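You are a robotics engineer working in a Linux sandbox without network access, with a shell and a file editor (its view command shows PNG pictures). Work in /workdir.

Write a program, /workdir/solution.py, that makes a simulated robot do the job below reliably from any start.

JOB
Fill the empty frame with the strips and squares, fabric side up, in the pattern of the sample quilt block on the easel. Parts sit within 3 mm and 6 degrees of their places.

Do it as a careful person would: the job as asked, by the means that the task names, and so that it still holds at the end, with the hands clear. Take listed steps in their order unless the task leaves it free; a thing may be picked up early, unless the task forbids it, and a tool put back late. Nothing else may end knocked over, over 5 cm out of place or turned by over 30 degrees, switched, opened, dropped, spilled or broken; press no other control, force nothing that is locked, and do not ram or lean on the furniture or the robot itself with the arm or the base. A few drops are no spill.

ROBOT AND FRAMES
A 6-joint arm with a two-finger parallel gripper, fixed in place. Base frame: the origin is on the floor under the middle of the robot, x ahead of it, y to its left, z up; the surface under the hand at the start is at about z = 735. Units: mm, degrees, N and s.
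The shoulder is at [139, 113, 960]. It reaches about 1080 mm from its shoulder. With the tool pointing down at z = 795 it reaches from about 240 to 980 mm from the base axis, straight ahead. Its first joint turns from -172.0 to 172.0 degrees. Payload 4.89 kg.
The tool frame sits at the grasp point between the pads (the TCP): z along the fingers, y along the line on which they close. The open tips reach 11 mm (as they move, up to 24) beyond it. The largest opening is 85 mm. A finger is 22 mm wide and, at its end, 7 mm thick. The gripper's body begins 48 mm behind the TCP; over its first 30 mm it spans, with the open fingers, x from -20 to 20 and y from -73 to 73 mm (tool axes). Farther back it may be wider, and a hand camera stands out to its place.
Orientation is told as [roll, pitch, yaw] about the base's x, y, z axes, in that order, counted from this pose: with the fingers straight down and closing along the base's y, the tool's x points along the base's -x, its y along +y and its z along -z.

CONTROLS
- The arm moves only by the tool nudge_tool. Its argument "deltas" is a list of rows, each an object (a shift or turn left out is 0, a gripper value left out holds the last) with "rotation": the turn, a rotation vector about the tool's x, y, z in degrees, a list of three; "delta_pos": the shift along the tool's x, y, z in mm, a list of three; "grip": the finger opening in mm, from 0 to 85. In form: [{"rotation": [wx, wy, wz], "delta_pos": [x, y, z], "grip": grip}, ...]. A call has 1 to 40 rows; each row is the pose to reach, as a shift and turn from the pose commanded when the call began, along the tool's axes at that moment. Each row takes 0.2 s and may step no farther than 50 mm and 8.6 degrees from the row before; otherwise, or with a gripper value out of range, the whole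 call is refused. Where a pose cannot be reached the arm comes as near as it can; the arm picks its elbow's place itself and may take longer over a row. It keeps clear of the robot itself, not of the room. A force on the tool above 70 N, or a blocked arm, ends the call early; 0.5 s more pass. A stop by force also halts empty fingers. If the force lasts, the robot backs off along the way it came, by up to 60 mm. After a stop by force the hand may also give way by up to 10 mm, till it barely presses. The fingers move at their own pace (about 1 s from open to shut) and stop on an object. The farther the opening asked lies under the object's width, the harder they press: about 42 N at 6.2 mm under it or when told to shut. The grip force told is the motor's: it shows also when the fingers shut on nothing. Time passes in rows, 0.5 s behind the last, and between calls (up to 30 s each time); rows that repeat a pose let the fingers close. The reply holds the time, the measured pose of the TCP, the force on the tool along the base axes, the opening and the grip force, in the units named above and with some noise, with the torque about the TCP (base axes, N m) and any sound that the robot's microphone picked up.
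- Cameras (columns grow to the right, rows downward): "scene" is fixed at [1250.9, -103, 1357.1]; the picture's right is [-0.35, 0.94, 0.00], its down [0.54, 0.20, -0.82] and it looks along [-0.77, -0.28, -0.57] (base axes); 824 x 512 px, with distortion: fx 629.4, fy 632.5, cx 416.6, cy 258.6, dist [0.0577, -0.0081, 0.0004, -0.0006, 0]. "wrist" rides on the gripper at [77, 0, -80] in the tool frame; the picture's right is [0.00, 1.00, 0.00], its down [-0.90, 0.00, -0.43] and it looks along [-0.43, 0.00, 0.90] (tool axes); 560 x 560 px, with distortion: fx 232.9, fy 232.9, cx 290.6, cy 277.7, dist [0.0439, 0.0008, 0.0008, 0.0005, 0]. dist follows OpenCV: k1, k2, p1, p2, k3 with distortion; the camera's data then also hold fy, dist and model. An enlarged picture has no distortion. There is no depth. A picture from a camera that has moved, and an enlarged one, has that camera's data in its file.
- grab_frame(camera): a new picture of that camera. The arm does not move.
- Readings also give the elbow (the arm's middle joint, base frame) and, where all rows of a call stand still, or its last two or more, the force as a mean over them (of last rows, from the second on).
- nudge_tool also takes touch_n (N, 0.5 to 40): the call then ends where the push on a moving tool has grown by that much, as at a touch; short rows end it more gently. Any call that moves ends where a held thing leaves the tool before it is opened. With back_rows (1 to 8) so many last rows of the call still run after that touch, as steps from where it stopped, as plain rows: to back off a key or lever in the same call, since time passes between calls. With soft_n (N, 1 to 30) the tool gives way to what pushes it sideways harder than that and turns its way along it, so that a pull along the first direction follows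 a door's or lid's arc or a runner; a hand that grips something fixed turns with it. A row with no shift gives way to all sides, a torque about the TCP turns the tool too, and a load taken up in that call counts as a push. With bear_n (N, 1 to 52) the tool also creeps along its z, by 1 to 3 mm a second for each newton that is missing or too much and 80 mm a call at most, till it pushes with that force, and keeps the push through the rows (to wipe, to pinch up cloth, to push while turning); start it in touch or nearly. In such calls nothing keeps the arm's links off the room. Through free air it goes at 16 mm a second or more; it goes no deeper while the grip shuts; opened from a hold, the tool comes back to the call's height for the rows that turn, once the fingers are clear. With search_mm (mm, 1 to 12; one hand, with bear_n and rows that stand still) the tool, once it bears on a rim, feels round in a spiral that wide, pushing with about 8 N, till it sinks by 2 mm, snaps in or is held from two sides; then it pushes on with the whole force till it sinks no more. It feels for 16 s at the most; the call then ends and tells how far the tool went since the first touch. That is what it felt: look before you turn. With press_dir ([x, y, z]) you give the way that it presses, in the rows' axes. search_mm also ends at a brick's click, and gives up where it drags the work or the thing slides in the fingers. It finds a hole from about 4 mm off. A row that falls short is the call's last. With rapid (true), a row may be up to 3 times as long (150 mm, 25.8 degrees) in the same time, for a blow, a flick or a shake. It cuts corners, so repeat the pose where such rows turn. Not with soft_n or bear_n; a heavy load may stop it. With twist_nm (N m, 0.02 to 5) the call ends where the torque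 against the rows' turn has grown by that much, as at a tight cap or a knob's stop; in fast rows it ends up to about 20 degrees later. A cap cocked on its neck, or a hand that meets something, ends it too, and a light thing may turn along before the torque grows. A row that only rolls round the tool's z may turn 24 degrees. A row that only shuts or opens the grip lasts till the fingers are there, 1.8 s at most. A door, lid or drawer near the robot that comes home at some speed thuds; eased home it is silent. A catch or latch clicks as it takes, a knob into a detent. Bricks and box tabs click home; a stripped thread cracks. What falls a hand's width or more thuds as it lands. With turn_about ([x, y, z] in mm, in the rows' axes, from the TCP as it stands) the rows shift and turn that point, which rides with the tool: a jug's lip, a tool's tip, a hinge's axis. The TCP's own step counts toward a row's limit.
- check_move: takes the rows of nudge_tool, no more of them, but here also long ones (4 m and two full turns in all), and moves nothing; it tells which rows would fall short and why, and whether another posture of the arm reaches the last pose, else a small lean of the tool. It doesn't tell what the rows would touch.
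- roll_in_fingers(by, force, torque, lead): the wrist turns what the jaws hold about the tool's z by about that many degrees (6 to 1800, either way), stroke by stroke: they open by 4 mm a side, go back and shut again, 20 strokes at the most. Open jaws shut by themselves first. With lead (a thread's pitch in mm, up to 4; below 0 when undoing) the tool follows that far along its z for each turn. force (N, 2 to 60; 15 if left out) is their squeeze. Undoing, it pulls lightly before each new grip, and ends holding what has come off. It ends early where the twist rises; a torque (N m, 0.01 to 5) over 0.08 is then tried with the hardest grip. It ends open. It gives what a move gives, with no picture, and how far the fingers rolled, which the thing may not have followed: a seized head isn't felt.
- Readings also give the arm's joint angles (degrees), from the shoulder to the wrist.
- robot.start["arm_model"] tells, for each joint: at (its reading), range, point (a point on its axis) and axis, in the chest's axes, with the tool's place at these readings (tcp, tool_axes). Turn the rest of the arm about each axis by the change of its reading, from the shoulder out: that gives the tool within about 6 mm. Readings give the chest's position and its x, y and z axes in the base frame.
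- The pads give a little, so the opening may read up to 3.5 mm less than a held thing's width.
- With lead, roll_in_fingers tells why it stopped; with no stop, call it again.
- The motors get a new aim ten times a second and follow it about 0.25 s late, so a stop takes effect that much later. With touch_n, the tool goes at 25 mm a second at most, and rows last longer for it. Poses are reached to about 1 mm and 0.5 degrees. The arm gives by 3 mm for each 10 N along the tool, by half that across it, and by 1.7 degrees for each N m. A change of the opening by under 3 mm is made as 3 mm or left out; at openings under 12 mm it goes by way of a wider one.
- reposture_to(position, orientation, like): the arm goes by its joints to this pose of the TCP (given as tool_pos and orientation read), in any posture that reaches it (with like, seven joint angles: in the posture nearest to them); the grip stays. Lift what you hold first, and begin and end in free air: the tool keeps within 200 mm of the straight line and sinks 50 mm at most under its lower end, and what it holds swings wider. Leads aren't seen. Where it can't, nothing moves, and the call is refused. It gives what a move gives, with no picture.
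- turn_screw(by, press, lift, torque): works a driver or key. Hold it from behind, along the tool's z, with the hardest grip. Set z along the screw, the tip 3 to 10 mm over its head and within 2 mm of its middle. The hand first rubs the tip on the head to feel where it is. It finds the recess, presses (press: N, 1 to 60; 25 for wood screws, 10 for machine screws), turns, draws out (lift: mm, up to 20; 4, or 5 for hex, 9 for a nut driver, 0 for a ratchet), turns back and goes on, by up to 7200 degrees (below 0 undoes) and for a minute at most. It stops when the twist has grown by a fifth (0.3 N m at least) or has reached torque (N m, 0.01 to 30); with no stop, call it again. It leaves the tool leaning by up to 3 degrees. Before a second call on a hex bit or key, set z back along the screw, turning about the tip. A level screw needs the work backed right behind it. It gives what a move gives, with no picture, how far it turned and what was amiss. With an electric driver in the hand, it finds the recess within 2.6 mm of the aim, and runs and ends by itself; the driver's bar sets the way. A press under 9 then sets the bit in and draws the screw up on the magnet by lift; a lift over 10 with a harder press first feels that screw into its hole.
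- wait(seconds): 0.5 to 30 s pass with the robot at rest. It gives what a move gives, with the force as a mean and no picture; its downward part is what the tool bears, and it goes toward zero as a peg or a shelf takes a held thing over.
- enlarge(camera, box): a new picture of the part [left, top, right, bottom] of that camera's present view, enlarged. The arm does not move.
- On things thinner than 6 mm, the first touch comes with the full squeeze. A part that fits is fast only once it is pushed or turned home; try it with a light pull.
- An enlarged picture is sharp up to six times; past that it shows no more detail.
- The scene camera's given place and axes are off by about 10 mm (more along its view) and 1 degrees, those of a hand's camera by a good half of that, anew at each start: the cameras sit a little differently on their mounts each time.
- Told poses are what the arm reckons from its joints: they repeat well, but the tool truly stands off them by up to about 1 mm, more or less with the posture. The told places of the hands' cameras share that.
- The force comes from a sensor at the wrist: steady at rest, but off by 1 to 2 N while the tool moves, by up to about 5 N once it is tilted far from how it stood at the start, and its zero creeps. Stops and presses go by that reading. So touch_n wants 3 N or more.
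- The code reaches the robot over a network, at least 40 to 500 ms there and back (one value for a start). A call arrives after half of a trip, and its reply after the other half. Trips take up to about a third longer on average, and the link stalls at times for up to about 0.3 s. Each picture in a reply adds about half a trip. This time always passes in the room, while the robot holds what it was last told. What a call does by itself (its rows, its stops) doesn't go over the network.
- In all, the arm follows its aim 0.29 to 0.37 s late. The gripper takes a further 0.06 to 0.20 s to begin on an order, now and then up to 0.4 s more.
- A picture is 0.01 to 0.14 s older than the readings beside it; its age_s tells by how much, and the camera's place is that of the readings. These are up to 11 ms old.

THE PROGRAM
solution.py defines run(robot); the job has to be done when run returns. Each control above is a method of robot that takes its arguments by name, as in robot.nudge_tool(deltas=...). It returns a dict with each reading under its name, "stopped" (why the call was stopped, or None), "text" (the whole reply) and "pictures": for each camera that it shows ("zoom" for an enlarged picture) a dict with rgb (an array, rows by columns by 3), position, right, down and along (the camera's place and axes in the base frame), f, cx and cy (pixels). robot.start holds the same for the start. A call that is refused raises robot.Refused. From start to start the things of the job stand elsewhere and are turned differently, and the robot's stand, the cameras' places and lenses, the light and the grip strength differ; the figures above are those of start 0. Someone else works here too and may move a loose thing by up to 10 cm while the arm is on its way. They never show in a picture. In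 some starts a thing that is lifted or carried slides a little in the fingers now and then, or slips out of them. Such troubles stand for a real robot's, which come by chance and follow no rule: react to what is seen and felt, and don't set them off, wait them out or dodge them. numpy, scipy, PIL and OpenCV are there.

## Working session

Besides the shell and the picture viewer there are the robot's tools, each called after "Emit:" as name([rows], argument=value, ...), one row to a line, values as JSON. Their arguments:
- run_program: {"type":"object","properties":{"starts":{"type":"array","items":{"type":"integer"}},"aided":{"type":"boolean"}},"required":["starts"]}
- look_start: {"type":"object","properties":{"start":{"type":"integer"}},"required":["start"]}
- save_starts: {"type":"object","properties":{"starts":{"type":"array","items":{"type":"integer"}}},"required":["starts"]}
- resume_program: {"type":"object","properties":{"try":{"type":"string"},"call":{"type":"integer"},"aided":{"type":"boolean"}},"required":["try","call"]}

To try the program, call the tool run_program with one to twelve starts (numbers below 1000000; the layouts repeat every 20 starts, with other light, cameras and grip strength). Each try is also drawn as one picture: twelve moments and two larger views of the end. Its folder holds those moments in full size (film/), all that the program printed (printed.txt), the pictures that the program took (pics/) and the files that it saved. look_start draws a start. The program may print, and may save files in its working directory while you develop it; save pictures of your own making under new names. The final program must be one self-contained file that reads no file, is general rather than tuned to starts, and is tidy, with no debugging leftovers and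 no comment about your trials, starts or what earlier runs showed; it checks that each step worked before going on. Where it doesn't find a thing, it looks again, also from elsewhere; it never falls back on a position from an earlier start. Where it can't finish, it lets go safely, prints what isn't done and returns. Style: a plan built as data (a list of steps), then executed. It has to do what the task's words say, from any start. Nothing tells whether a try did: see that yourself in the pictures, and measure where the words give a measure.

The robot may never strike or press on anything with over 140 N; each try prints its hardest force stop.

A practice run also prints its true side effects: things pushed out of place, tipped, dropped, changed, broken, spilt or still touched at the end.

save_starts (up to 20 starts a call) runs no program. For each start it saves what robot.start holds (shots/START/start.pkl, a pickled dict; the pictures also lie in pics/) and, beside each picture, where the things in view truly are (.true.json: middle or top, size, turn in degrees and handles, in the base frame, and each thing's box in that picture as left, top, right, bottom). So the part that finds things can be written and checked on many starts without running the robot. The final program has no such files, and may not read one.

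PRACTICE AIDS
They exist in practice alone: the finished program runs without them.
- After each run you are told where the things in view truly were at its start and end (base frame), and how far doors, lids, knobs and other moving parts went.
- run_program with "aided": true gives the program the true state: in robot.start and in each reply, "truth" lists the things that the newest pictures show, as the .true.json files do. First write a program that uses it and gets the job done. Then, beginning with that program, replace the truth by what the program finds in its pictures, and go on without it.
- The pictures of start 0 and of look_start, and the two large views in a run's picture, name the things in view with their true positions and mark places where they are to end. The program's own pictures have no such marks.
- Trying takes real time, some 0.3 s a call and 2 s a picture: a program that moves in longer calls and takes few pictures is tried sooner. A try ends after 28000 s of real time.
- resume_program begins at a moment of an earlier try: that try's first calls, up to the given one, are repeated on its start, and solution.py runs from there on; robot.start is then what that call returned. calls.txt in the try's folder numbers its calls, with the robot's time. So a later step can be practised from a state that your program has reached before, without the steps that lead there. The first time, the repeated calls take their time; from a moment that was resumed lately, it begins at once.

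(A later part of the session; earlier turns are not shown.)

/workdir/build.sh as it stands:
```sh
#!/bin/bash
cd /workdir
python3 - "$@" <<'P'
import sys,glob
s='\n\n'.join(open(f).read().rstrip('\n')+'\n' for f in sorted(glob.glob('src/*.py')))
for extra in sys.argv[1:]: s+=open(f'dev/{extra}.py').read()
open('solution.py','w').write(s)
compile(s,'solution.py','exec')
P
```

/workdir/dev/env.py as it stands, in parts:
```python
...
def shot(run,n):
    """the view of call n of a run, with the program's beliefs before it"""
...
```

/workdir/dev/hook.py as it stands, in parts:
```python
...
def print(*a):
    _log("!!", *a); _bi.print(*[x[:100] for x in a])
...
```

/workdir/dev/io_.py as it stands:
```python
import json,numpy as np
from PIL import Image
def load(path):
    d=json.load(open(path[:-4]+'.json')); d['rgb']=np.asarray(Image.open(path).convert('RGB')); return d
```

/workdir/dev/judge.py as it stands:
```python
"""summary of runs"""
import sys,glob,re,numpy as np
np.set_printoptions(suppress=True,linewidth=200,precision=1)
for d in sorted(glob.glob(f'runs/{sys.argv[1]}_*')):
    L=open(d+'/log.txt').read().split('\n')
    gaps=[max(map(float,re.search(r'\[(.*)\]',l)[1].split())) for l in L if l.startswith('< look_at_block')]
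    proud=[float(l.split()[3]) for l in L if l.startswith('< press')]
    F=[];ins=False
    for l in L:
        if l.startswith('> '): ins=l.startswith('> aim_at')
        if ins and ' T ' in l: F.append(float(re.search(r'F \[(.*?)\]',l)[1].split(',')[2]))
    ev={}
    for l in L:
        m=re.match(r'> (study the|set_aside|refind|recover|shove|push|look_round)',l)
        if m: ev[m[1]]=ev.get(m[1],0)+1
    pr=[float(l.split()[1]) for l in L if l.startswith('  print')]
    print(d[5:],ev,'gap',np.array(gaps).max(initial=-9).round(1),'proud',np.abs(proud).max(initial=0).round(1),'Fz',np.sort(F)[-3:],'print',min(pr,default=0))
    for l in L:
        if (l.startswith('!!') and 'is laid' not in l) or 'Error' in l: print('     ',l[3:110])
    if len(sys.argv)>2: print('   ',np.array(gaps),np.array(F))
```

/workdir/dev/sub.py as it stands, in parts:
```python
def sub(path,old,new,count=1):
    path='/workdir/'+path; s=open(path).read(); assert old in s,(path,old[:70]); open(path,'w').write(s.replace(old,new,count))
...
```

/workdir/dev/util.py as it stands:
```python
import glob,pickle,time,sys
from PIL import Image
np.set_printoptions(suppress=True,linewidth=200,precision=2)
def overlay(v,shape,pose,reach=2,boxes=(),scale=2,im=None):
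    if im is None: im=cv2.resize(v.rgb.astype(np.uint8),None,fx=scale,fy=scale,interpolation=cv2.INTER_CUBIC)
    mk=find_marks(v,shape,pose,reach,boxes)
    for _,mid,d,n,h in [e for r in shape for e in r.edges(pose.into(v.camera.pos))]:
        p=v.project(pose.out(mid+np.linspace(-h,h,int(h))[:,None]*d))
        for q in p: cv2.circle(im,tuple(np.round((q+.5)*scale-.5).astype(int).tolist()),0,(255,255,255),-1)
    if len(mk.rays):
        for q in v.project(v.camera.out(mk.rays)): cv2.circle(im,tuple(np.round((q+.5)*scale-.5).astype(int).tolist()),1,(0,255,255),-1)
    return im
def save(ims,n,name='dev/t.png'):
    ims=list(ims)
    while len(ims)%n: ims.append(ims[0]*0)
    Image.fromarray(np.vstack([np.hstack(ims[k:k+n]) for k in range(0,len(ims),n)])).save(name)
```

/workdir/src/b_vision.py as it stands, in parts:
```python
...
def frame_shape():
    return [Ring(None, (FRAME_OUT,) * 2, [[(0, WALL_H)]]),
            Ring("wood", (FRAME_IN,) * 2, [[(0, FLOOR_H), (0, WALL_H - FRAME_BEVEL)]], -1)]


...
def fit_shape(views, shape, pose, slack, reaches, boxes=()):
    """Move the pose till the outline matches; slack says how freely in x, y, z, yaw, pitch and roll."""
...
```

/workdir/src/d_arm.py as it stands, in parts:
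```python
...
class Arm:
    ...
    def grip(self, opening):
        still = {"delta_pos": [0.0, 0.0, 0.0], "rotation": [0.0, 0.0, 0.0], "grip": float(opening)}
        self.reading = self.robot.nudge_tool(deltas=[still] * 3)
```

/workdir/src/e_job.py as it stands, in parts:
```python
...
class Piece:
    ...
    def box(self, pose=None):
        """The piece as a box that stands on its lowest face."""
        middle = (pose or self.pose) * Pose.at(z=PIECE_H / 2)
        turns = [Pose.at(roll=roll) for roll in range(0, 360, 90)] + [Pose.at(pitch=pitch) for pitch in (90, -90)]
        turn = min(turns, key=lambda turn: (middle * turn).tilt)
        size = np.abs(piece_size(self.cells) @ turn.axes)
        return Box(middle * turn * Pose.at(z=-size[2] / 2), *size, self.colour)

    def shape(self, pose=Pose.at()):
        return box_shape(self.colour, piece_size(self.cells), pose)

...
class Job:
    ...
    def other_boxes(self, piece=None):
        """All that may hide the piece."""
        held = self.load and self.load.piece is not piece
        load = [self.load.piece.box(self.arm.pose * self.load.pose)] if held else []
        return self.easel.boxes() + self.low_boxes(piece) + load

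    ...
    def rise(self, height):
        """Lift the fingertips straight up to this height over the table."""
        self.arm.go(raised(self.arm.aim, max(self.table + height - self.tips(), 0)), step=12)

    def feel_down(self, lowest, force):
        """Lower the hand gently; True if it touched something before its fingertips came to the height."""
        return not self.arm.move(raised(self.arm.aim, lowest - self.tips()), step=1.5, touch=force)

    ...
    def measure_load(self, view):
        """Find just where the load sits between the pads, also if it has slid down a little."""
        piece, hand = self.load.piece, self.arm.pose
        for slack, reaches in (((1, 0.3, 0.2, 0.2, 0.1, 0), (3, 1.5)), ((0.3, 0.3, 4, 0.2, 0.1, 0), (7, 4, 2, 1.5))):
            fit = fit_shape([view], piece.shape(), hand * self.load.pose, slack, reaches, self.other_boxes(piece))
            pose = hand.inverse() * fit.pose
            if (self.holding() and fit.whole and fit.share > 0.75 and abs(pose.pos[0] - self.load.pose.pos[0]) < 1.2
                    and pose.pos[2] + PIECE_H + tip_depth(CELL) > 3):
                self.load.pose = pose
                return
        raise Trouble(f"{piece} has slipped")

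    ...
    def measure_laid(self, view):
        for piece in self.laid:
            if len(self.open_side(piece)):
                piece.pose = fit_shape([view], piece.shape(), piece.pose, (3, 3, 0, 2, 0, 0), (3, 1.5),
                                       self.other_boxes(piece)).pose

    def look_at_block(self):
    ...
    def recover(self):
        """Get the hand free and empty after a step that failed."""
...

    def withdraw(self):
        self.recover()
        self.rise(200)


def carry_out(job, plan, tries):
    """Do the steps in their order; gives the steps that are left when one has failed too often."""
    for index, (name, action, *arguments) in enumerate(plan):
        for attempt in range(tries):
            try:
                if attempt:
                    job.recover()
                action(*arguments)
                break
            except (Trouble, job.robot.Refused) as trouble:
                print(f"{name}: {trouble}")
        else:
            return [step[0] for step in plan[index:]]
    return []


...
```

```bash
cd /workdir && cat dev/sub.py && python3 - <<'P'
exec(open('dev/sub.py').read())
sub(J,"fit.whole and fit.share > 0.75 and","fit.whole and fit.share > 0.55 and")
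sub(J,'''                piece.pose = fit_shape([view], piece.shape(), piece.pose, (3, 3, 0, 2, 0, 0), (3, 1.5),
                                       self.other_boxes(piece)).pose
''','''                fit = fit_shape([view], piece.shape(), piece.pose, (3, 3, 0, 2, 0, 0), (3, 1.5), self.other_boxes(piece))
                piece.pose = fit.pose if fit.hits.sum() >= 6 else piece.pose
''')
sub(J,'''    def withdraw(self):
        self.recover()
        self.rise(200)
''','''    def withdraw(self):
        """End high over the table with an empty hand; a load that has no free place is set down where it is."""
        try:
            self.recover()
        except Trouble:
            self.feel_down(self.table + 2, 6)
            self.arm.grip(min(self.arm.opening + 7, 85))
            self.load = None
        self.rise(200)
''')
sub(J,"except (Trouble, job.robot.Refused) as trouble","except (Trouble, job.robot.Refused, ValueError) as trouble")
sub(A,"""0) + np.minimum(over.max(-1), 0)



@dataclass""","""0) + np.minimum(over.max(-1), 0)


@dataclass""") if False else None
P
python3 - <<'P'
import re
s=open('/workdir/src/a_head.py').read(); s=re.sub(r'\n{4,}','\n\n\n',s); open('/workdir/src/a_head.py','w').write(s)
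P
./build.sh hook
```

```text
def sub(path,old,new,count=1):
    path='/workdir/'+path; s=open(path).read(); assert old in s,(path,old[:70]); open(path,'w').write(s.replace(old,new,count))
def between(path,a,b,new):
    path='/workdir/'+path; s=open(path).read(); i=s.index(a); j=s.index(b,i); open(path,'w').write(s[:i]+new+s[j:])
A,B,C,D,J='src/a_head.py','src/b_vision.py','src/c_search.py','src/d_arm.py','src/e_job.py'
```

Emit:
run_program(starts=[42,44,47,48,49,50,51], aided=true)

```text
start 42: the program ran to its end; ended at 631 s after 340 calls; force stops 0; side effects: none; picture: runs/016_start42/film.png
truly, at the start (base frame, mm): empty frame middle [439.0, -411.0, 744.0], turned 93.0 degrees; red square middle [304.0, -504.0, 744.0], turned -143.0 degrees; white square middle [443.0, -542.0, 744.0], turned -51.0 degrees; yellow short strip middle [375.0, -540.0, 744.0], turned 147.0 degrees; teal short strip middle [630.0, -640.0, 744.0], turned -102.0 degrees; blue short strip middle [518.0, -575.0, 744.0], turned -99.0 degrees; pink short strip middle [617.0, -558.0, 744.0], turned -103.0 degrees; orange strip middle [652.0, -337.0, 744.0], turned 0.0 degrees; green strip middle [216.0, -489.0, 744.0], turned 30.0 degrees; purple long strip middle [266.0, -592.0, 744.0], turned 49.0 degrees; yellow long strip middle [252.0, -411.0, 744.0], turned 164.0 degrees; pink long strip middle [623.0, -435.0, 744.0], turned -179.0 degrees
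truly, at the end (base frame, mm): empty frame middle [420.0, -347.0, 744.0], turned 93.0 degrees; red square middle [432.0, -334.0, 755.0], turned -177.0 degrees; white square middle [433.0, -358.0, 755.0], turned -87.0 degrees; yellow short strip middle [408.0, -347.0, 755.0], turned -87.0 degrees; teal short strip middle [419.0, -310.0, 755.0], turned -177.0 degrees; blue short strip middle [456.0, -333.0, 755.0], turned -87.0 degrees; pink short strip middle [433.0, -383.0, 755.0], turned -177.0 degrees; orange strip middle [384.0, -348.0, 755.0], turned -87.0 degrees; green strip middle [418.0, -286.0, 755.0], turned 3.0 degrees; purple long strip middle [480.0, -332.0, 755.0], turned 93.0 degrees; yellow long strip middle [436.0, -407.0, 755.0], turned -177.0 degrees; pink long strip middle [360.0, -349.0, 755.0], turned -87.0 degrees; quilt block sample middle [423.0, -727.0, 830.0], turned -178.0 degrees
measure the frame: the views of the frame do not agree
The block is laid.

start 44: the program ran to its end; ended at 713 s after 315 calls; force stops 0; side effects: none; picture: runs/016_start44/film.png
truly, at the start (base frame, mm): empty frame middle [492.0, -406.0, 744.0], turned 174.0 degrees; red square middle [667.0, -285.0, 744.0], turned 11.0 degrees; white square middle [410.0, -275.0, 744.0], turned 75.0 degrees; yellow short strip middle [483.0, -562.0, 744.0], turned 20.0 degrees; teal short strip middle [698.0, -519.0, 744.0], turned 32.0 degrees; blue short strip middle [610.0, -568.0, 744.0], turned -140.0 degrees; pink short strip middle [758.0, -295.0, 744.0], turned -166.0 degrees; orange strip middle [499.0, -261.0, 744.0], turned -162.0 degrees; green strip middle [292.0, -286.0, 744.0], turned -47.0 degrees; purple long strip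 middle [378.0, -555.0, 744.0], turned -160.0 degrees; yellow long strip middle [306.0, -436.0, 744.0], turned 88.0 degrees; pink long strip middle [675.0, -461.0, 744.0], turned -176.0 degrees
truly, at the end (base frame, mm): empty frame middle [492.0, -407.0, 744.0], turned 174.0 degrees; red square middle [506.0, -395.0, 755.0], turned -6.0 degrees; white square middle [503.0, -420.0, 755.0], turned 84.0 degrees; yellow short strip middle [479.0, -406.0, 755.0], turned 84.0 degrees; teal short strip middle [496.0, -370.0, 755.0], turned -6.0 degrees; blue short strip middle [530.0, -399.0, 755.0], turned -96.0 degrees; pink short strip middle [500.0, -444.0, 755.0], turned 174.0 degrees; orange strip middle [455.0, -403.0, 755.0], turned -96.0 degrees; green strip middle [499.0, -346.0, 755.0], turned -6.0 degrees; purple long strip middle [553.0, -401.0, 755.0], turned -96.0 degrees; yellow long strip middle [498.0, -468.0, 755.0], turned 174.0 degrees; pink long strip middle [432.0, -400.0, 755.0], turned -96.0 degrees; quilt block sample middle [411.0, -711.0, 830.0], turned -162.0 degrees
lay the yellow strip of 2 cells: the arm was stopped: stopped in row 5: the held thing left the tool
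The block is laid.

start 47: the program ran to its end; ended at 684 s after 314 calls; force stops 0; side effects: none; picture: runs/016_start47/film.png
truly, at the start (base frame, mm): empty frame middle [485.0, -430.0, 744.0], turned 180.0 degrees; red square middle [516.0, -288.0, 744.0], turned 2.0 degrees; white square middle [729.0, -528.0, 744.0], turned 69.0 degrees; yellow short strip middle [239.0, -604.0, 744.0], turned 73.0 degrees; teal short strip middle [621.0, -565.0, 744.0], turned -178.0 degrees; blue short strip middle [711.0, -438.0, 744.0], turned 79.0 degrees; pink short strip middle [529.0, -557.0, 744.0], turned 6.0 degrees; orange strip middle [796.0, -377.0, 744.0], turned -173.0 degrees; green strip middle [326.0, -287.0, 744.0], turned -67.0 degrees; purple long strip middle [369.0, -570.0, 744.0], turned 169.0 degrees; yellow long strip middle [288.0, -415.0, 744.0], turned 82.0 degrees; pink long strip middle [639.0, -350.0, 744.0], turned -93.0 degrees
truly, at the end (base frame, mm): empty frame middle [486.0, -430.0, 744.0], turned -180.0 degrees; red square middle [498.0, -418.0, 755.0], turned 0.0 degrees; white square middle [498.0, -442.0, 755.0], turned 90.0 degrees; yellow short strip middle [473.0, -431.0, 755.0], turned 90.0 degrees; teal short strip middle [485.0, -394.0, 755.0], turned -180.0 degrees; blue short strip middle [522.0, -418.0, 755.0], turned 90.0 degrees; pink short strip middle [498.0, -467.0, 755.0], turned 0.0 degrees; orange strip middle [449.0, -431.0, 755.0], turned -90.0 degrees; green strip middle [485.0, -370.0, 755.0], turned 0.0 degrees; purple long strip middle [546.0, -417.0, 755.0], turned -90.0 degrees; yellow long strip middle [498.0, -491.0, 755.0], turned 0.0 degrees; pink long strip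 middle [425.0, -431.0, 755.0], turned -90.0 degrees; quilt block sample middle [496.0, -702.0, 830.0], turned 172.0 degrees
The block is laid.

start 48: the program ran to its end; ended at 720 s after 314 calls; force stops 0; side effects: none; picture: runs/016_start48/film.png
truly, at the start (base frame, mm): empty frame middle [368.0, -465.0, 744.0], turned -178.0 degrees; red square middle [251.0, -344.0, 744.0], turned -168.0 degrees; white square middle [405.0, -617.0, 744.0], turned -21.0 degrees; yellow short strip middle [557.0, -623.0, 744.0], turned 167.0 degrees; teal short strip middle [527.0, -551.0, 744.0], turned -43.0 degrees; blue short strip middle [528.0, -471.0, 744.0], turned 8.0 degrees; pink short strip middle [313.0, -624.0, 744.0], turned -40.0 degrees; orange strip middle [544.0, -324.0, 744.0], turned 115.0 degrees; green strip middle [409.0, -326.0, 744.0], turned 17.0 degrees; purple long strip middle [199.0, -636.0, 744.0], turned 114.0 degrees; yellow long strip middle [190.0, -363.0, 744.0], turned 73.0 degrees; pink long strip middle [664.0, -457.0, 744.0], turned -167.0 degrees; quilt block sample middle [365.0, -755.0, 830.0], turned 178.0 degrees
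truly, at the end (base frame, mm): empty frame middle [368.0, -465.0, 744.0], turned -179.0 degrees; red square middle [380.0, -452.0, 755.0], turned -179.0 degrees; white square middle [380.0, -477.0, 755.0], turned 1.0 degrees; yellow short strip middle [355.0, -466.0, 755.0], turned 91.0 degrees; teal short strip middle [367.0, -428.0, 755.0], turned 1.0 degrees; blue short strip middle [404.0, -453.0, 755.0], turned 91.0 degrees; pink short strip middle [380.0, -501.0, 755.0], turned 1.0 degrees; orange strip middle [331.0, -466.0, 755.0], turned 91.0 degrees; green strip middle [367.0, -404.0, 755.0], turned 1.0 degrees; purple long strip middle [428.0, -451.0, 755.0], turned -89.0 degrees; yellow long strip middle [382.0, -525.0, 755.0], turned 1.0 degrees; pink long strip middle [307.0, -466.0, 755.0], turned -89.0 degrees; quilt block sample middle [365.0, -755.0, 830.0], turned 178.0 degrees
The block is laid.

start 49: the program ran to its end; ended at 568 s after 297 calls; force stops 0; side effects: none; picture: runs/016_start49/film.png
truly, at the start (base frame, mm): empty frame middle [363.0, -489.0, 744.0], turned 180.0 degrees; red square middle [325.0, -663.0, 744.0], turned -66.0 degrees; white square middle [286.0, -360.0, 744.0], turned 124.0 degrees; yellow short strip middle [459.0, -359.0, 744.0], turned 32.0 degrees; teal short strip middle [581.0, -549.0, 744.0], turned 100.0 degrees; blue short strip middle [516.0, -537.0, 744.0], turned -89.0 degrees; pink short strip middle [556.0, -649.0, 744.0], turned -177.0 degrees; orange strip middle [552.0, -417.0, 744.0], turned 164.0 degrees; green strip middle [173.0, -321.0, 744.0], turned 40.0 degrees; purple long strip middle [216.0, -714.0, 744.0], turned -120.0 degrees; yellow long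 strip middle [211.0, -492.0, 744.0], turned -64.0 degrees; pink long strip middle [683.0, -435.0, 744.0], turned 114.0 degrees; quilt block sample middle [372.0, -779.0, 830.0], turned -176.0 degrees
truly, at the end (base frame, mm): empty frame middle [362.0, -489.0, 744.0], turned 179.0 degrees; red square middle [374.0, -477.0, 755.0], turned -91.0 degrees; white square middle [374.0, -501.0, 755.0], turned 90.0 degrees; yellow short strip middle [349.0, -488.0, 755.0], turned -91.0 degrees; teal short strip middle [362.0, -452.0, 755.0], turned 179.0 degrees; blue short strip middle [399.0, -477.0, 755.0], turned -91.0 degrees; pink short strip middle [374.0, -526.0, 755.0], turned 179.0 degrees; orange strip middle [325.0, -488.0, 755.0], turned -91.0 degrees; green strip middle [363.0, -428.0, 755.0], turned -1.0 degrees; purple long strip middle [423.0, -478.0, 755.0], turned -91.0 degrees; yellow long strip middle [374.0, -550.0, 755.0], turned -1.0 degrees; pink long strip middle [301.0, -489.0, 755.0], turned 89.0 degrees; quilt block sample middle [372.0, -779.0, 830.0], turned -176.0 degrees
The block is laid.

start 50: the program ran to its end; ended at 635 s after 311 calls; force stops 0; side effects: none; picture: runs/016_start50/film.png
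truly, at the start (base frame, mm): empty frame middle [385.0, -576.0, 744.0], turned 171.0 degrees; red square middle [256.0, -603.0, 744.0], turned 145.0 degrees; white square middle [341.0, -439.0, 744.0], turned 6.0 degrees; yellow short strip middle [184.0, -442.0, 744.0], turned -167.0 degrees; teal short strip middle [481.0, -716.0, 744.0], turned 79.0 degrees; blue short strip middle [576.0, -473.0, 744.0], turned -8.0 degrees; pink short strip middle [610.0, -643.0, 744.0], turned 117.0 degrees; orange strip middle [675.0, -454.0, 744.0], turned -101.0 degrees; green strip middle [194.0, -561.0, 744.0], turned 93.0 degrees; purple long strip middle [206.0, -674.0, 744.0], turned 13.0 degrees; yellow long strip middle [192.0, -816.0, 744.0], turned -84.0 degrees; pink long strip middle [613.0, -559.0, 744.0], turned 179.0 degrees
truly, at the end (base frame, mm): empty frame middle [385.0, -576.0, 744.0], turned 170.0 degrees; red square middle [400.0, -566.0, 755.0], turned 170.0 degrees; white square middle [396.0, -590.0, 755.0], turned -10.0 degrees; yellow short strip middle [373.0, -574.0, 755.0], turned -100.0 degrees; teal short strip middle [391.0, -540.0, 755.0], turned -10.0 degrees; blue short strip middle [423.0, -571.0, 755.0], turned 80.0 degrees; pink short strip middle [391.0, -614.0, 755.0], turned 170.0 degrees; orange strip middle [349.0, -571.0, 755.0], turned -100.0 degrees; green strip middle [396.0, -517.0, 755.0], turned 170.0 degrees; purple long strip middle [447.0, -574.0, 755.0], turned 80.0 degrees; yellow long strip middle [388.0, -638.0, 755.0], turned -10.0 degrees; pink long strip middle [325.0, -567.0, 755.0], turned -100.0 degrees; quilt block sample middle [405.0, -853.0, 830.0], turned -165.0 degrees
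The block is laid.

start 51: the program ran to its end; ended at 632 s after 336 calls; force stops 0; side effects: none; picture: runs/016_start51/film.png
truly, at the start (base frame, mm): empty frame middle [470.0, -466.0, 744.0], turned 6.0 degrees; red square middle [423.0, -651.0, 744.0], turned -149.0 degrees; white square middle [530.0, -677.0, 744.0], turned -43.0 degrees; yellow short strip middle [482.0, -600.0, 744.0], turned -43.0 degrees; teal short strip middle [591.0, -630.0, 744.0], turned 27.0 degrees; blue short strip middle [632.0, -425.0, 744.0], turned -25.0 degrees; pink short strip middle [675.0, -685.0, 744.0], turned -178.0 degrees; orange strip middle [773.0, -455.0, 744.0], turned -142.0 degrees; green strip middle [269.0, -567.0, 744.0], turned 99.0 degrees; purple long strip middle [273.0, -692.0, 744.0], turned -149.0 degrees; yellow long strip middle [316.0, -436.0, 744.0], turned 127.0 degrees; pink long strip middle [671.0, -565.0, 744.0], turned 174.0 degrees
truly, at the end (base frame, mm): empty frame middle [469.0, -466.0, 744.0], turned 5.0 degrees; red square middle [479.0, -453.0, 755.0], turned -175.0 degrees; white square middle [482.0, -478.0, 755.0], turned -84.0 degrees; yellow short strip middle [456.0, -467.0, 755.0], turned -85.0 degrees; teal short strip middle [465.0, -430.0, 755.0], turned 5.0 degrees; blue short strip middle [504.0, -450.0, 755.0], turned 95.0 degrees; pink short strip middle [484.0, -502.0, 755.0], turned -175.0 degrees; orange strip middle [432.0, -470.0, 755.0], turned -85.0 degrees; green strip middle [464.0, -406.0, 755.0], turned -175.0 degrees; purple long strip middle [528.0, -448.0, 755.0], turned -85.0 degrees; yellow long strip middle [487.0, -525.0, 755.0], turned -175.0 degrees;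 pink long strip middle [408.0, -472.0, 755.0], turned 95.0 degrees; quilt block sample middle [455.0, -817.0, 830.0], turned -161.0 degrees
lay the pink strip of 3 cells: the arm was stopped: stopped in row 11: the held thing left the tool;
The block is laid.
```

Emit:
run_program(starts=[52,53,54,57,58,59], aided=true)

```text
start 52: the program ran to its end; ended at 590 s after 314 calls; force stops 0; side effects: none; picture: runs/017_start52/film.png
truly, at the start (base frame, mm): empty frame middle [622.0, -1.0, 744.0], turned -135.0 degrees; red square middle [463.0, 29.0, 744.0], turned 6.0 degrees; white square middle [684.0, 320.0, 744.0], turned 168.0 degrees; yellow short strip middle [887.0, -47.0, 744.0], turned 3.0 degrees; teal short strip middle [481.0, -75.0, 744.0], turned 145.0 degrees; blue short strip middle [871.0, 95.0, 744.0], turned -18.0 degrees; pink short strip middle [599.0, -169.0, 744.0], turned 164.0 degrees; orange strip middle [558.0, 164.0, 744.0], turned -125.0 degrees; green strip middle [365.0, -79.0, 744.0], turned -75.0 degrees; purple long strip middle [620.0, -323.0, 744.0], turned -164.0 degrees; yellow long strip middle [471.0, -196.0, 744.0], turned 123.0 degrees; pink long strip middle [703.0, 182.0, 744.0], turned -160.0 degrees; quilt block sample middle [811.0, -216.0, 830.0], turned -151.0 degrees
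truly, at the end (base frame, mm): empty frame middle [622.0, -1.0, 744.0], turned -135.0 degrees; red square middle [622.0, 16.0, 755.0], turned 45.0 degrees; white square middle [639.0, -1.0, 755.0], turned 134.0 degrees; yellow short strip middle [613.0, -10.0, 755.0], turned -45.0 degrees; teal short strip middle [596.0, 25.0, 755.0], turned -135.0 degrees; blue short strip middle [640.0, 33.0, 755.0], turned -45.0 degrees; pink short strip middle [656.0, -19.0, 755.0], turned -135.0 degrees; orange strip middle [596.0, -26.0, 755.0], turned -45.0 degrees; green strip middle [580.0, 42.0, 755.0], turned -135.0 degrees; purple long strip middle [657.0, 50.0, 755.0], turned -45.0 degrees; yellow long strip middle [673.0, -36.0, 755.0], turned 45.0 degrees; pink long strip middle [579.0, -43.0, 755.0], turned 135.0 degrees; quilt block sample middle [811.0, -216.0, 830.0], turned -151.0 degrees
The block is laid.

start 53: the program ran to its end; ended at 658 s after 341 calls; force stops 0; side effects: none; picture: runs/017_start53/film.png
truly, at the start (base frame, mm): empty frame middle [341.0, -443.0, 744.0], turned -91.0 degrees; red square middle [328.0, -777.0, 744.0], turned 134.0 degrees; white square middle [499.0, -621.0, 744.0], turned -170.0 degrees; yellow short strip middle [361.0, -305.0, 744.0], turned 148.0 degrees; teal short strip middle [591.0, -661.0, 744.0], turned -39.0 degrees; blue short strip middle [382.0, -576.0, 744.0], turned -169.0 degrees; pink short strip middle [512.0, -349.0, 744.0], turned -29.0 degrees; orange strip middle [676.0, -446.0, 744.0], turned -129.0 degrees; green strip middle [167.0, -362.0, 744.0], turned -44.0 degrees; purple long strip middle [251.0, -622.0, 744.0], turned -4.0 degrees; yellow long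 strip middle [172.0, -533.0, 744.0], turned -56.0 degrees; pink long strip middle [519.0, -529.0, 744.0], turned 153.0 degrees
truly, at the end (base frame, mm): empty frame middle [341.0, -444.0, 744.0], turned -91.0 degrees; red square middle [353.0, -431.0, 755.0], turned 89.0 degrees; white square middle [352.0, -455.0, 755.0], turned 179.0 degrees; yellow short strip middle [328.0, -443.0, 755.0], turned 89.0 degrees; teal short strip middle [341.0, -407.0, 755.0], turned -1.0 degrees; blue short strip middle [378.0, -432.0, 755.0], turned -91.0 degrees; pink short strip middle [353.0, -480.0, 755.0], turned -1.0 degrees; orange strip middle [304.0, -444.0, 755.0], turned -91.0 degrees; green strip middle [342.0, -383.0, 755.0], turned -1.0 degrees; purple long strip middle [402.0, -432.0, 755.0], turned -91.0 degrees; yellow long strip middle [353.0, -504.0, 755.0], turned -1.0 degrees; pink long strip middle [280.0, -444.0, 755.0], turned 89.0 degrees; quilt block sample middle [460.0, -758.0, 830.0], turned -179.0 degrees
truly, parts that move: crank embosser platen slides from 0 (shut) to 250 (open) mm: 0 at the start, 0 to 0 on the way, 0 at the end; crank embosser folder flap turns from 0 (shut) to 105 (open) degrees: -0 at the start, -0 to -0 on the way, -0 at the end
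lay the orange strip of 4 cells: the arm was stopped: stopped in row 8: the held thing left the tool
The block is laid.

start 54: the program ran to its end; ended at 586 s after 308 calls; force stops 0; side effects: none; picture: runs/017_start54/film.png
truly, at the start (base frame, mm): empty frame middle [612.0, 4.0, 744.0], turned -135.0 degrees; red square middle [555.0, -221.0, 744.0], turned -176.0 degrees; white square middle [863.0, -15.0, 744.0], turned 39.0 degrees; yellow short strip middle [763.0, -49.0, 744.0], turned -172.0 degrees; teal short strip middle [589.0, 228.0, 744.0], turned -5.0 degrees; blue short strip middle [761.0, 42.0, 744.0], turned 129.0 degrees; pink short strip middle [817.0, 100.0, 744.0], turned 96.0 degrees; orange strip middle [665.0, 218.0, 744.0], turned -130.0 degrees; green strip middle [679.0, -128.0, 744.0], turned -167.0 degrees; purple long strip middle [487.0, 86.0, 744.0], turned -169.0 degrees; yellow long strip middle [412.0, -33.0, 744.0], turned -146.0 degrees; pink long strip middle [726.0, 208.0, 744.0], turned -132.0 degrees; quilt block sample middle [831.0, -210.0, 830.0], turned -165.0 degrees
truly, at the end (base frame, mm): empty frame middle [611.0, 3.0, 744.0], turned -135.0 degrees; red square middle [610.0, 20.0, 755.0], turned -135.0 degrees; white square middle [629.0, 3.0, 755.0], turned 45.0 degrees; yellow short strip middle [602.0, -6.0, 755.0], turned 135.0 degrees; teal short strip middle [585.0, 29.0, 755.0], turned 45.0 degrees; blue short strip middle [629.0, 37.0, 755.0], turned 135.0 degrees; pink short strip middle [645.0, -14.0, 755.0], turned 45.0 degrees; orange strip middle [585.0, -23.0, 755.0], turned -45.0 degrees; green strip middle [568.0, 46.0, 755.0], turned -135.0 degrees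; purple long strip middle [645.0, 55.0, 755.0], turned 135.0 degrees; yellow long strip middle [663.0, -31.0, 755.0], turned -135.0 degrees; pink long strip middle [568.0, -40.0, 755.0], turned -45.0 degrees; quilt block sample middle [831.0, -210.0, 830.0], turned -165.0 degrees
lay the pink strip of 6 cells: the pink strip of 6 cells was not gripped
The block is laid.

start 57: the program ran to its end; ended at 728 s after 325 calls; force stops 0; side effects: none; picture: runs/017_start57/film.png
truly, at the start (base frame, mm): empty frame middle [397.0, -468.0, 744.0], turned 169.0 degrees; red square middle [264.0, -553.0, 744.0], turned -28.0 degrees; white square middle [479.0, -310.0, 744.0], turned 125.0 degrees; yellow short strip middle [193.0, -776.0, 744.0], turned -86.0 degrees; teal short strip middle [542.0, -490.0, 744.0], turned -79.0 degrees; blue short strip middle [365.0, -309.0, 744.0], turned 148.0 degrees; pink short strip middle [621.0, -463.0, 744.0], turned -120.0 degrees; orange strip middle [611.0, -377.0, 744.0], turned -27.0 degrees; green strip middle [216.0, -328.0, 744.0], turned 179.0 degrees; purple long strip middle [276.0, -629.0, 744.0], turned -163.0 degrees; yellow long strip middle [205.0, -435.0, 744.0], turned 143.0 degrees; pink long strip middle [587.0, -635.0, 744.0], turned 103.0 degrees
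truly, at the end (base frame, mm): empty frame middle [396.0, -469.0, 744.0], turned 169.0 degrees; red square middle [411.0, -459.0, 755.0], turned -11.0 degrees; white square middle [405.0, -483.0, 755.0], turned 169.0 degrees; yellow short strip middle [384.0, -466.0, 755.0], turned -101.0 degrees; teal short strip middle [403.0, -433.0, 755.0], turned -11.0 degrees; blue short strip middle [434.0, -464.0, 755.0], turned -101.0 degrees; pink short strip middle [402.0, -507.0, 755.0], turned 169.0 degrees; orange strip middle [360.0, -462.0, 755.0], turned -101.0 degrees; green strip middle [407.0, -409.0, 755.0], turned 169.0 degrees; purple long strip middle [458.0, -468.0, 755.0], turned -101.0 degrees; yellow long strip middle [397.0, -531.0, 755.0], turned 169.0 degrees; pink long strip middle [337.0, -457.0, 755.0], turned 79.0 degrees; quilt block sample middle [313.0, -785.0, 830.0], turned -170.0 degrees
truly, parts that move: crank embosser folder flap turns from 0 (shut) to 105 (open) degrees: -0 at the start, -0 to -0 on the way, -0 at the end; crank embosser platen slides from 0 (shut) to 250 (open) mm: 0 at the start, 0 to 0 on the way, 0 at the end
lay the yellow strip of 2 cells: the fingers met something at the yellow strip of 2 cells
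The block is laid.

start 58: the program ran to its end; ended at 599 s after 303 calls; force stops 0; side effects: none; picture: runs/017_start58/film.png
truly, at the start (base frame, mm): empty frame middle [435.0, -480.0, 744.0], turned 180.0 degrees; red square middle [362.0, -335.0, 744.0], turned 41.0 degrees; white square middle [673.0, -369.0, 744.0], turned -109.0 degrees; yellow short strip middle [420.0, -298.0, 744.0], turned -68.0 degrees; teal short strip middle [679.0, -674.0, 744.0], turned -45.0 degrees; blue short strip middle [595.0, -683.0, 744.0], turned 167.0 degrees; pink short strip middle [603.0, -544.0, 744.0], turned -84.0 degrees; orange strip middle [580.0, -400.0, 744.0], turned -78.0 degrees; green strip middle [219.0, -380.0, 744.0], turned 115.0 degrees; purple long strip middle [334.0, -600.0, 744.0], turned -175.0 degrees; yellow long strip middle [236.0, -520.0, 744.0], turned 86.0 degrees; pink long strip middle [668.0, -478.0, 744.0], turned 179.0 degrees; battery tea light middle [830.0, -435.0, 753.0], turned -180.0 degrees
truly, at the end (base frame, mm): empty frame middle [430.0, -450.0, 744.0], turned -180.0 degrees; red square middle [442.0, -438.0, 755.0], turned 0.0 degrees; white square middle [443.0, -463.0, 755.0], turned -90.0 degrees; yellow short strip middle [417.0, -450.0, 755.0], turned -90.0 degrees; teal short strip middle [430.0, -414.0, 755.0], turned 0.0 degrees; blue short strip middle [466.0, -438.0, 755.0], turned 90.0 degrees; pink short strip middle [442.0, -487.0, 755.0], turned 0.0 degrees; orange strip middle [393.0, -451.0, 755.0], turned -90.0 degrees; green strip middle [429.0, -390.0, 755.0], turned -180.0 degrees; purple long strip middle [490.0, -438.0, 755.0], turned -90.0 degrees; yellow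 long strip middle [442.0, -511.0, 755.0], turned 0.0 degrees; pink long strip middle [369.0, -451.0, 755.0], turned -90.0 degrees; quilt block sample middle [430.0, -747.0, 830.0], turned -164.0 degrees
The block is laid.

start 59: the program ran to its end; ended at 750 s after 322 calls; force stops 0; side effects: none; picture: runs/017_start59/film.png
truly, at the start (base frame, mm): empty frame middle [435.0, -480.0, 744.0], turned 180.0 degrees; red square middle [688.0, -567.0, 744.0], turned -116.0 degrees; white square middle [535.0, -607.0, 744.0], turned 81.0 degrees; yellow short strip middle [303.0, -597.0, 744.0], turned 4.0 degrees; teal short strip middle [595.0, -600.0, 744.0], turned -168.0 degrees; blue short strip middle [520.0, -325.0, 744.0], turned 116.0 degrees; pink short strip middle [597.0, -444.0, 744.0], turned 168.0 degrees; orange strip middle [695.0, -339.0, 744.0], turned 42.0 degrees; green strip middle [264.0, -404.0, 744.0], turned -127.0 degrees; purple long strip middle [232.0, -683.0, 744.0], turned 140.0 degrees; yellow long strip middle [231.0, -505.0, 744.0], turned 165.0 degrees; pink long strip middle [739.0, -503.0, 744.0], turned 4.0 degrees; quilt block sample middle [430.0, -774.0, 830.0], turned -174.0 degrees
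truly, at the end (base frame, mm): empty frame middle [434.0, -481.0, 744.0], turned 180.0 degrees; red square middle [447.0, -468.0, 755.0], turned -90.0 degrees; white square middle [446.0, -493.0, 755.0], turned 91.0 degrees; yellow short strip middle [422.0, -480.0, 755.0], turned 90.0 degrees; teal short strip middle [434.0, -444.0, 755.0], turned 180.0 degrees; blue short strip middle [471.0, -469.0, 755.0], turned 90.0 degrees; pink short strip middle [446.0, -517.0, 755.0], turned 180.0 degrees; orange strip middle [398.0, -480.0, 755.0], turned 90.0 degrees; green strip middle [435.0, -420.0, 755.0], turned 180.0 degrees; purple long strip middle [495.0, -468.0, 755.0], turned 90.0 degrees; yellow long strip middle [446.0, -541.0, 755.0], turned 180.0 degrees; pink long strip middle [374.0, -480.0, 755.0], turned 90.0 degrees; quilt block sample middle [430.0, -774.0, 830.0], turned -174.0 degrees
The block is laid.
```

```bash
cd /workdir && python3 dev/judge.py 016 && python3 dev/judge.py 017
```

```text
016_start42 {'look_round': 2, 'recover': 2, 'push': 10} gap 0.0 proud 0.2 Fz [0.  0.3 1. ] print 0.058
      measure the frame: the views of the frame do not agree
016_start44 {'look_round': 2, 'push': 10, 'recover': 2} gap -0.1 proud 0.3 Fz [0.1 0.3 1.2] print 0.058
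      lay the yellow strip of 2 cells: the arm was stopped: stopped in row 5: the held thing left the tool; the c
016_start47 {'look_round': 2, 'push': 10, 'recover': 1} gap 0.1 proud 0.3 Fz [0.9 1.2 1.2] print 0.06
016_start48 {'look_round': 1, 'push': 10, 'recover': 1} gap -0.1 proud 0.3 Fz [0.5 1.  1. ] print 0.058
016_start49 {'look_round': 1, 'push': 10, 'recover': 1} gap 0.1 proud 0.2 Fz [0.  0.1 0.1] print 0.059
016_start50 {'look_round': 1, 'push': 10, 'recover': 1} gap -0.0 proud 0.3 Fz [0.2 1.3 2.7] print 0.057
016_start51 {'look_round': 2, 'push': 10, 'set_aside': 1, 'recover': 2, 'refind': 1} gap 0.1 proud 0.1 Fz [0.4 1.1 4.5] print 0.057
      lay the pink strip of 3 cells: the arm was stopped: stopped in row 11: the held thing left the tool; the co
017_start52 {'look_round': 1, 'push': 10, 'recover': 1} gap -0.1 proud 0.3 Fz [0.  0.1 0.3] print 0.06
017_start53 {'look_round': 2, 'push': 10, 'recover': 2, 'set_aside': 1} gap -0.0 proud 0.2 Fz [0.5 0.5 0.7] print 0.059
      lay the orange strip of 4 cells: the arm was stopped: stopped in row 8: the held thing left the tool; the c
017_start54 {'look_round': 2, 'recover': 2, 'push': 10} gap -0.1 proud 0.1 Fz [0.  0.  0.2] print 0.059
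      lay the pink strip of 6 cells: the pink strip of 6 cells was not gripped
017_start57 {'look_round': 2, 'push': 10, 'recover': 2} gap 0.1 proud 0.3 Fz [0.2 0.2 1.1] print 0.059
      lay the yellow strip of 2 cells: the fingers met something at the yellow strip of 2 cells
017_start58 {'look_round': 1, 'push': 10, 'recover': 1} gap -0.1 proud 0.3 Fz [-0.3  0.   0.1] print 0.057
017_start59 {'look_round': 4, 'push': 10, 'study the': 1, 'recover': 1} gap -0.1 proud 0.3 Fz [0.  0.  0.4] print 0.059
```

```bash
cd /workdir && f() { grep -v "^   #" runs/$1/log.txt | grep -n -B$3 -A$4 "$2" | cut -c1-170; echo ======; }; f 017_start59 "^> look_round" 4 8 | sed -n 10,60p; f 016_start51 "refind" 14 10; f 017_start57 "met something" 5 8; f 016_start47 "^> look_round" 3 4
```

```text
10-  fit#29 purple d [ 0.   -0.03  0.    0.    0.    0.  ] [ 7 39  8 21] [ 8 40  8 40] 0.73 unsound
--
12-> map_table
13-< map_table missing [] cpu 7.4
14-> lay the pink strip of 6 cells
15-  fit#31 pink d [0. 0. 0. 0. 0. 0.] [0 0 0 0] [ 8 40  8 40] 0.0 LOST
16:> look_round
17-  fit#39 pink d [0.08 0.55 0.   0.18 0.   0.  ] [ 8 40  8 40] [ 8 40  8 40] 1.0 
18-  print 0.060
19-> take the pink strip of 6 cells
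20-< take in hand [  0.49  -0.   -34.4    0.    -0.3   -0.  ] w 24.0 cpu 0.0
21-> insert the pink strip of 6 cells
22-> aim_at_slot the pink strip of 6 cells
23-  fit#45 pink d [-0.04 -0.2  -0.02 -0.01  0.    0.  ] [ 0 30  8 31] [ 0 31  8 31] 0.99 
24-  fit#45 None d [ 0.24  0.06 -0.    0.04  0.    0.  ] [21 39 32  3] [21 39 32  3] 1.0 
--
189-  fit#229 blue d [ 0.8  -0.14  0.    1.12  0.    0.  ] [ 7  9  7 30] [ 8 10  8 32] 0.91 
190-  fit#229 teal d [ 0.6  -0.67  0.   -0.04  0.    0.  ] [ 6 20  0 17] [ 8 20  0 20] 0.9 
191-< look_at_block gaps [-1.   -1.   -1.   -1.   -0.52 -0.18 -0.22 -0.66] cpu 0.3
192-> lay the yellow strip of 2 cells
193:> look_round
194-> study the yellow strip of 2 cells
195-< study False [array([ 688.72, -567.44,  734.6 ,   64.96,    0.  ,    0.  ])] cpu 3.1
196:> look_round
197-  fit#243 yellow d [0.72 0.28 0.   0.43 0.   0.  ] [ 8 20  8 20] [ 8 20  8 20] 1.0 
198-  print 0.258
199-> take the yellow strip of 2 cells
200-< take in hand [  -0.2    0.   -33.2 -180.     0.1   -0. ] w 24.0 cpu 0.0
201-> insert the yellow strip of 2 cells
202-> aim_at_slot the yellow strip of 2 cells
203-  fit#249 yellow d [-0.1  -0.05  0.01 -0.01 -0.    0.  ] [8 4 0 3] [8 4 0 4] 0.94 
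204-  fit#249 None d [ 0.2  -0.93  0.   -0.02  0.    0.  ] [24  0 26 40] [25  0 26 40] 0.86 unsound
======
180-> insert the teal strip of 2 cells
181-> aim_at_slot the teal strip of 2 cells
182-  fit#232 teal d [ 0.42 -0.24  0.   -0.02  0.    0.  ] [8 6 8 3] [8 8 8 4] 0.89 
183-  fit#232 None d [-0.35  0.8   0.    0.17  0.    0.  ] [ 0 35 37 28] [ 0 35 40 28] 0.74 unsound
184-  fit#232 green d [ 0.    0.05  0.   -0.32  0.    0.  ] [ 0  3  0 22] [ 1  5  0 31] 0.68 LOST
185-  fit#232 orange d [-0.   -0.48  0.   -0.48  0.    0.  ] [ 0 13  0  0] [ 0 14  0  0] 0.93 LOST
186-  fit#232 pink d [-0.   -0.53  0.   -0.31  0.    0.  ] [ 0 32  0 18] [ 0 32  0 19] 0.98 LOST
187-  fit#232 blue d [ 0.25 -0.13  0.    0.    0.   -0.  ] [ 6  0  8 32] [ 8  0  8 32] 0.96 
188-< aim_at_slot in hand [  0.68   0.24 -33.29 179.98   0.2   -0.  ] gaps [-1.   -1.   -1.   -0.22 -0.69 -0.22 -0.18] cpu 0.2
189-> press the teal strip of 2 cells
190-< press proud 0.00 cpu 0.0
191-> push
192-> look_at_block
193-  fit#252 None d [-0.16 -0.18  0.   -0.15  0.    0.  ] [ 1 35 39 40] [37 35 40 40] 0.56 LOST
194:> refind_frame
195-  fit#254 None d [ 0.37  1.25  0.   -0.73  0.    0.  ] [ 9  5 40 40] [40 40 40 40] 0.7 unsound
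196-  fit#256 None d [-0.22  0.18  0.   -0.08  0.    0.  ] [38 32 35 40] [40 37 35 40] 0.73 unsound
197-  fit#256 orange d [-0.02  0.4   0.   -0.29  0.    0.  ] [ 8 15  1  9] [ 8 21  8 40] 0.43 unsound
198-  fit#256 pink d [-0.07  0.61  0.    0.34  0.    0.  ] [ 6 32  0 17] [ 8 32  0 23] 0.87 
199-  fit#256 blue d [-0.17  0.29  0.    0.02  0.    0.  ] [ 8 29  0  5] [ 8 32  0 20] 0.7 
200-  fit#256 teal d [ 0.12 -0.39  0.   -0.27  0.    0.  ] [ 8 20  4  0] [ 8 20  8  0] 0.89 
201-< look_at_block gaps [-1.   -1.   -1.   -1.   -0.35 -0.86 -0.51 -0.33] cpu 1.5
202-> lay the yellow strip of 2 cells
203-  fit#258 yellow d [-1.37  0.04  0.   -0.67  0.    0.  ] [ 8 20  8 20] [ 8 20  8 20] 1.0 
204-  print 0.256
======
189-< look_at_block gaps [-1.   -1.   -1.   -1.   -0.22 -0.2  -0.92 -0.23] cpu 0.3
190-> lay the yellow strip of 2 cells
191-  fit#232 yellow d [-0.08  0.82  0.   -0.17  0.    0.  ] [ 8 20  8 20] [ 8 20  8 20] 1.0 
192-  print 0.241
193-> take the yellow strip of 2 cells
194:!! lay the yellow strip of 2 cells: the fingers met something at the yellow strip of 2 cells
195-> recover
196-> lay the yellow strip of 2 cells
197-> look_round
198-  fit#244 yellow d [0.01 0.62 0.   0.87 0.   0.  ] [ 8 20  8 20] [ 8 20  8 20] 1.0 
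199-  print 0.238
200-> take the yellow strip of 2 cells
201-< take in hand [   0.44    0.    -35.1  -180.      0.4    -0.  ] w 24.0 cpu 0.0
202-> insert the yellow strip of 2 cells
======
1-> measure_frame
2:> look_round
3-  fit#20 None d [-0.03  0.21 -0.38  0.06  0.2   0.1 ] [40 30 37 39] [40 30 38 40] 0.91 
4-  fit#22 None d [ 0.14  0.04  0.27  0.01  0.3  -0.05] [40 40 40 31] [40 40 40 33] 0.98 
5-  fit#24 None d [ 0.38  0.03 -0.18 -0.03  0.23 -0.39] [34 40 40 33] [34 40 40 34] 1.0 
6-  fit#26 None d [-0.03  0.02  0.13 -0.01 -0.23 -0.2 ] [40 38 40 40] [40 39 40 40] 0.97 
--
237-< look_at_block gaps [-1.   -1.   -1.   -1.   -1.   -0.08 -0.77 -1.   -0.3   0.08] cpu 0.3
238-> lay the white square
239-  fit#281 white d [ 0.35 -0.96  0.   -0.88  0.    0.  ] [3 2 2 0] [8 8 8 8] 0.22 LOST
240:> look_round
241-  fit#289 white d [0.02 0.63 0.   0.92 0.   0.  ] [8 8 8 8] [8 8 8 8] 1.0 
242-  print 0.064
243-> take the white square
244-< take in hand [ -0.15   0.   -33.5  -90.     0.    -0.1 ] w 24.0 cpu 0.0
======
```

View /workdir/runs/016_start51/film.png

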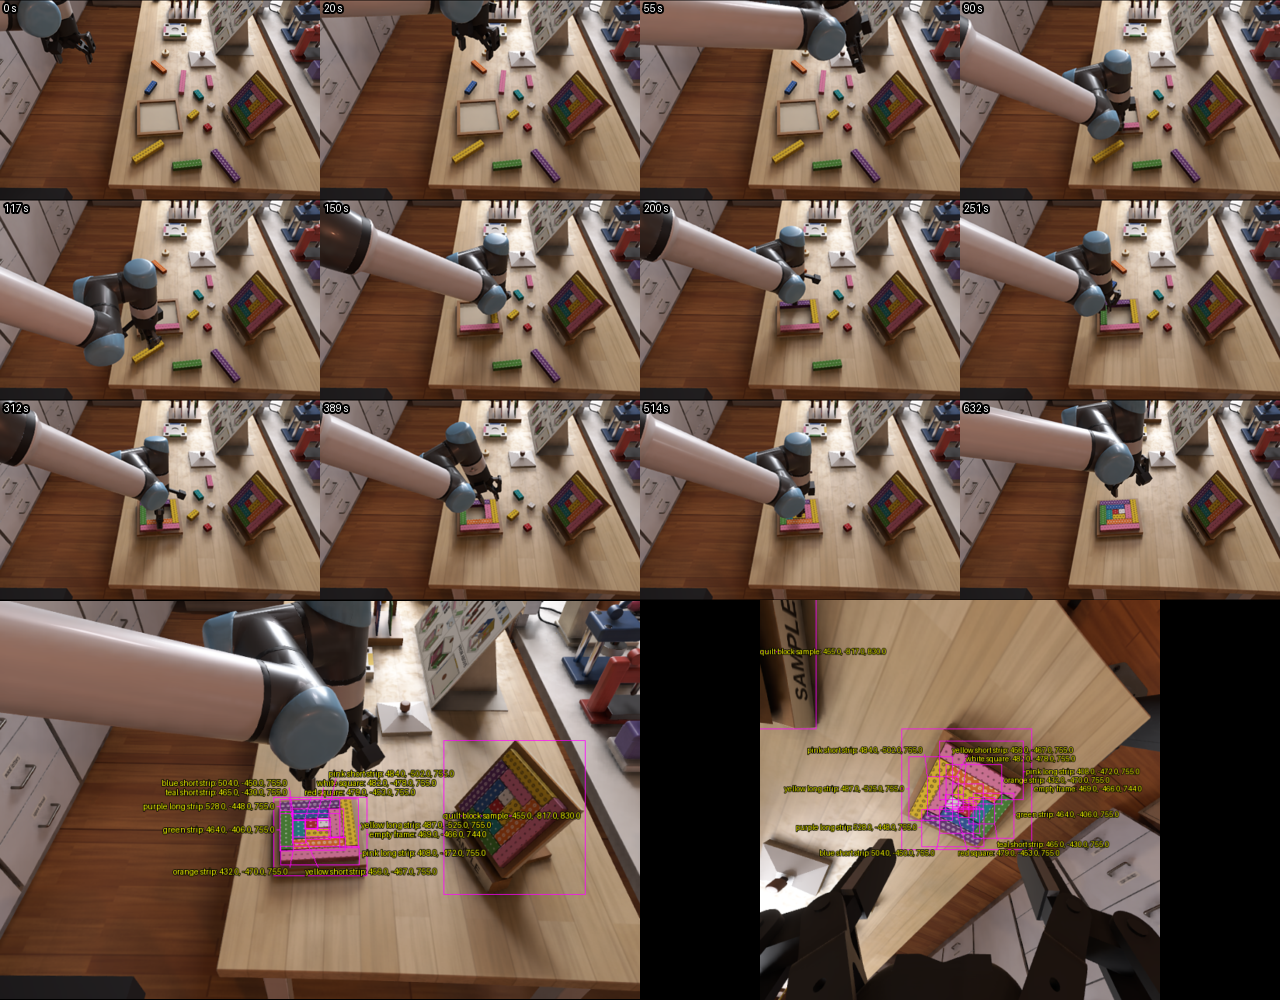

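```bash
cd /workdir && cat > dev/t10.py <<'P'
exec(open('dev/env.py').read())
ims=[]
for a in sys.argv[1:]:
    run,n=a.split(':'); v,m=shot('runs/'+run,int(n))
    laid=[p for p in m['pieces'] if p.laid]
    shape=frame_shape()[:1]+[r for p in laid for r in p.shape(p.slot)]
    boxes=m['easel'].boxes()+[p.box() for p in m['pieces'] if p.pose]
    f=fit_shape([v],shape,m['frame'],(6,6,0,3,0,0),(6,3,1.5),boxes)
    print(f.hits.reshape(-1,4).tolist(),f.sought.reshape(-1,4).tolist(),f.fixed)
    ims.append(cv2.resize(overlay(v,shape,f.pose,1.5,boxes),(800,800),interpolation=cv2.INTER_AREA))
save(ims,2)
P
python3 dev/t10.py 016_start51:252 016_start51:256; grep -h "fit#.* None" runs/01[5-7]*/log.txt | sed 's/.*\] //' | awk '{print $1}' | sort -n | awk '{a[NR]=$1} END {print NR, a[1],a[2],a[3],a[5],a[10],a[20],a[50],a[int(NR/2)]}'
```

```text
[[1, 35, 39, 40], [2, 0, 8, 0], [5, 34, 0, 0], [8, 9, 8, 10], [0, 0, 0, 28], [8, 0, 2, 5], [0, 32, 0, 20], [7, 0, 8, 27], [3, 0, 0, 15]] [[37, 35, 40, 40], [2, 0, 8, 40], [8, 40, 8, 0], [8, 40, 8, 32], [8, 0, 0, 40], [8, 22, 8, 40], [8, 32, 0, 20], [8, 0, 8, 32], [8, 20, 0, 20]] False
[[38, 32, 35, 40], [8, 0, 5, 40], [4, 24, 1, 0], [8, 39, 6, 0], [3, 32, 5, 40], [0, 8, 0, 17], [2, 6, 0, 2], [8, 28, 0, 4], [8, 18, 5, 0]] [[40, 37, 35, 40], [8, 1, 8, 40], [8, 39, 2, 0], [8, 40, 8, 0], [8, 40, 8, 40], [8, 20, 0, 40], [8, 32, 0, 22], [8, 32, 0, 20], [8, 20, 8, 0]] True
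562 0.0 0.54 0.56 0.59 0.62 0.65 0.69 0.83
```

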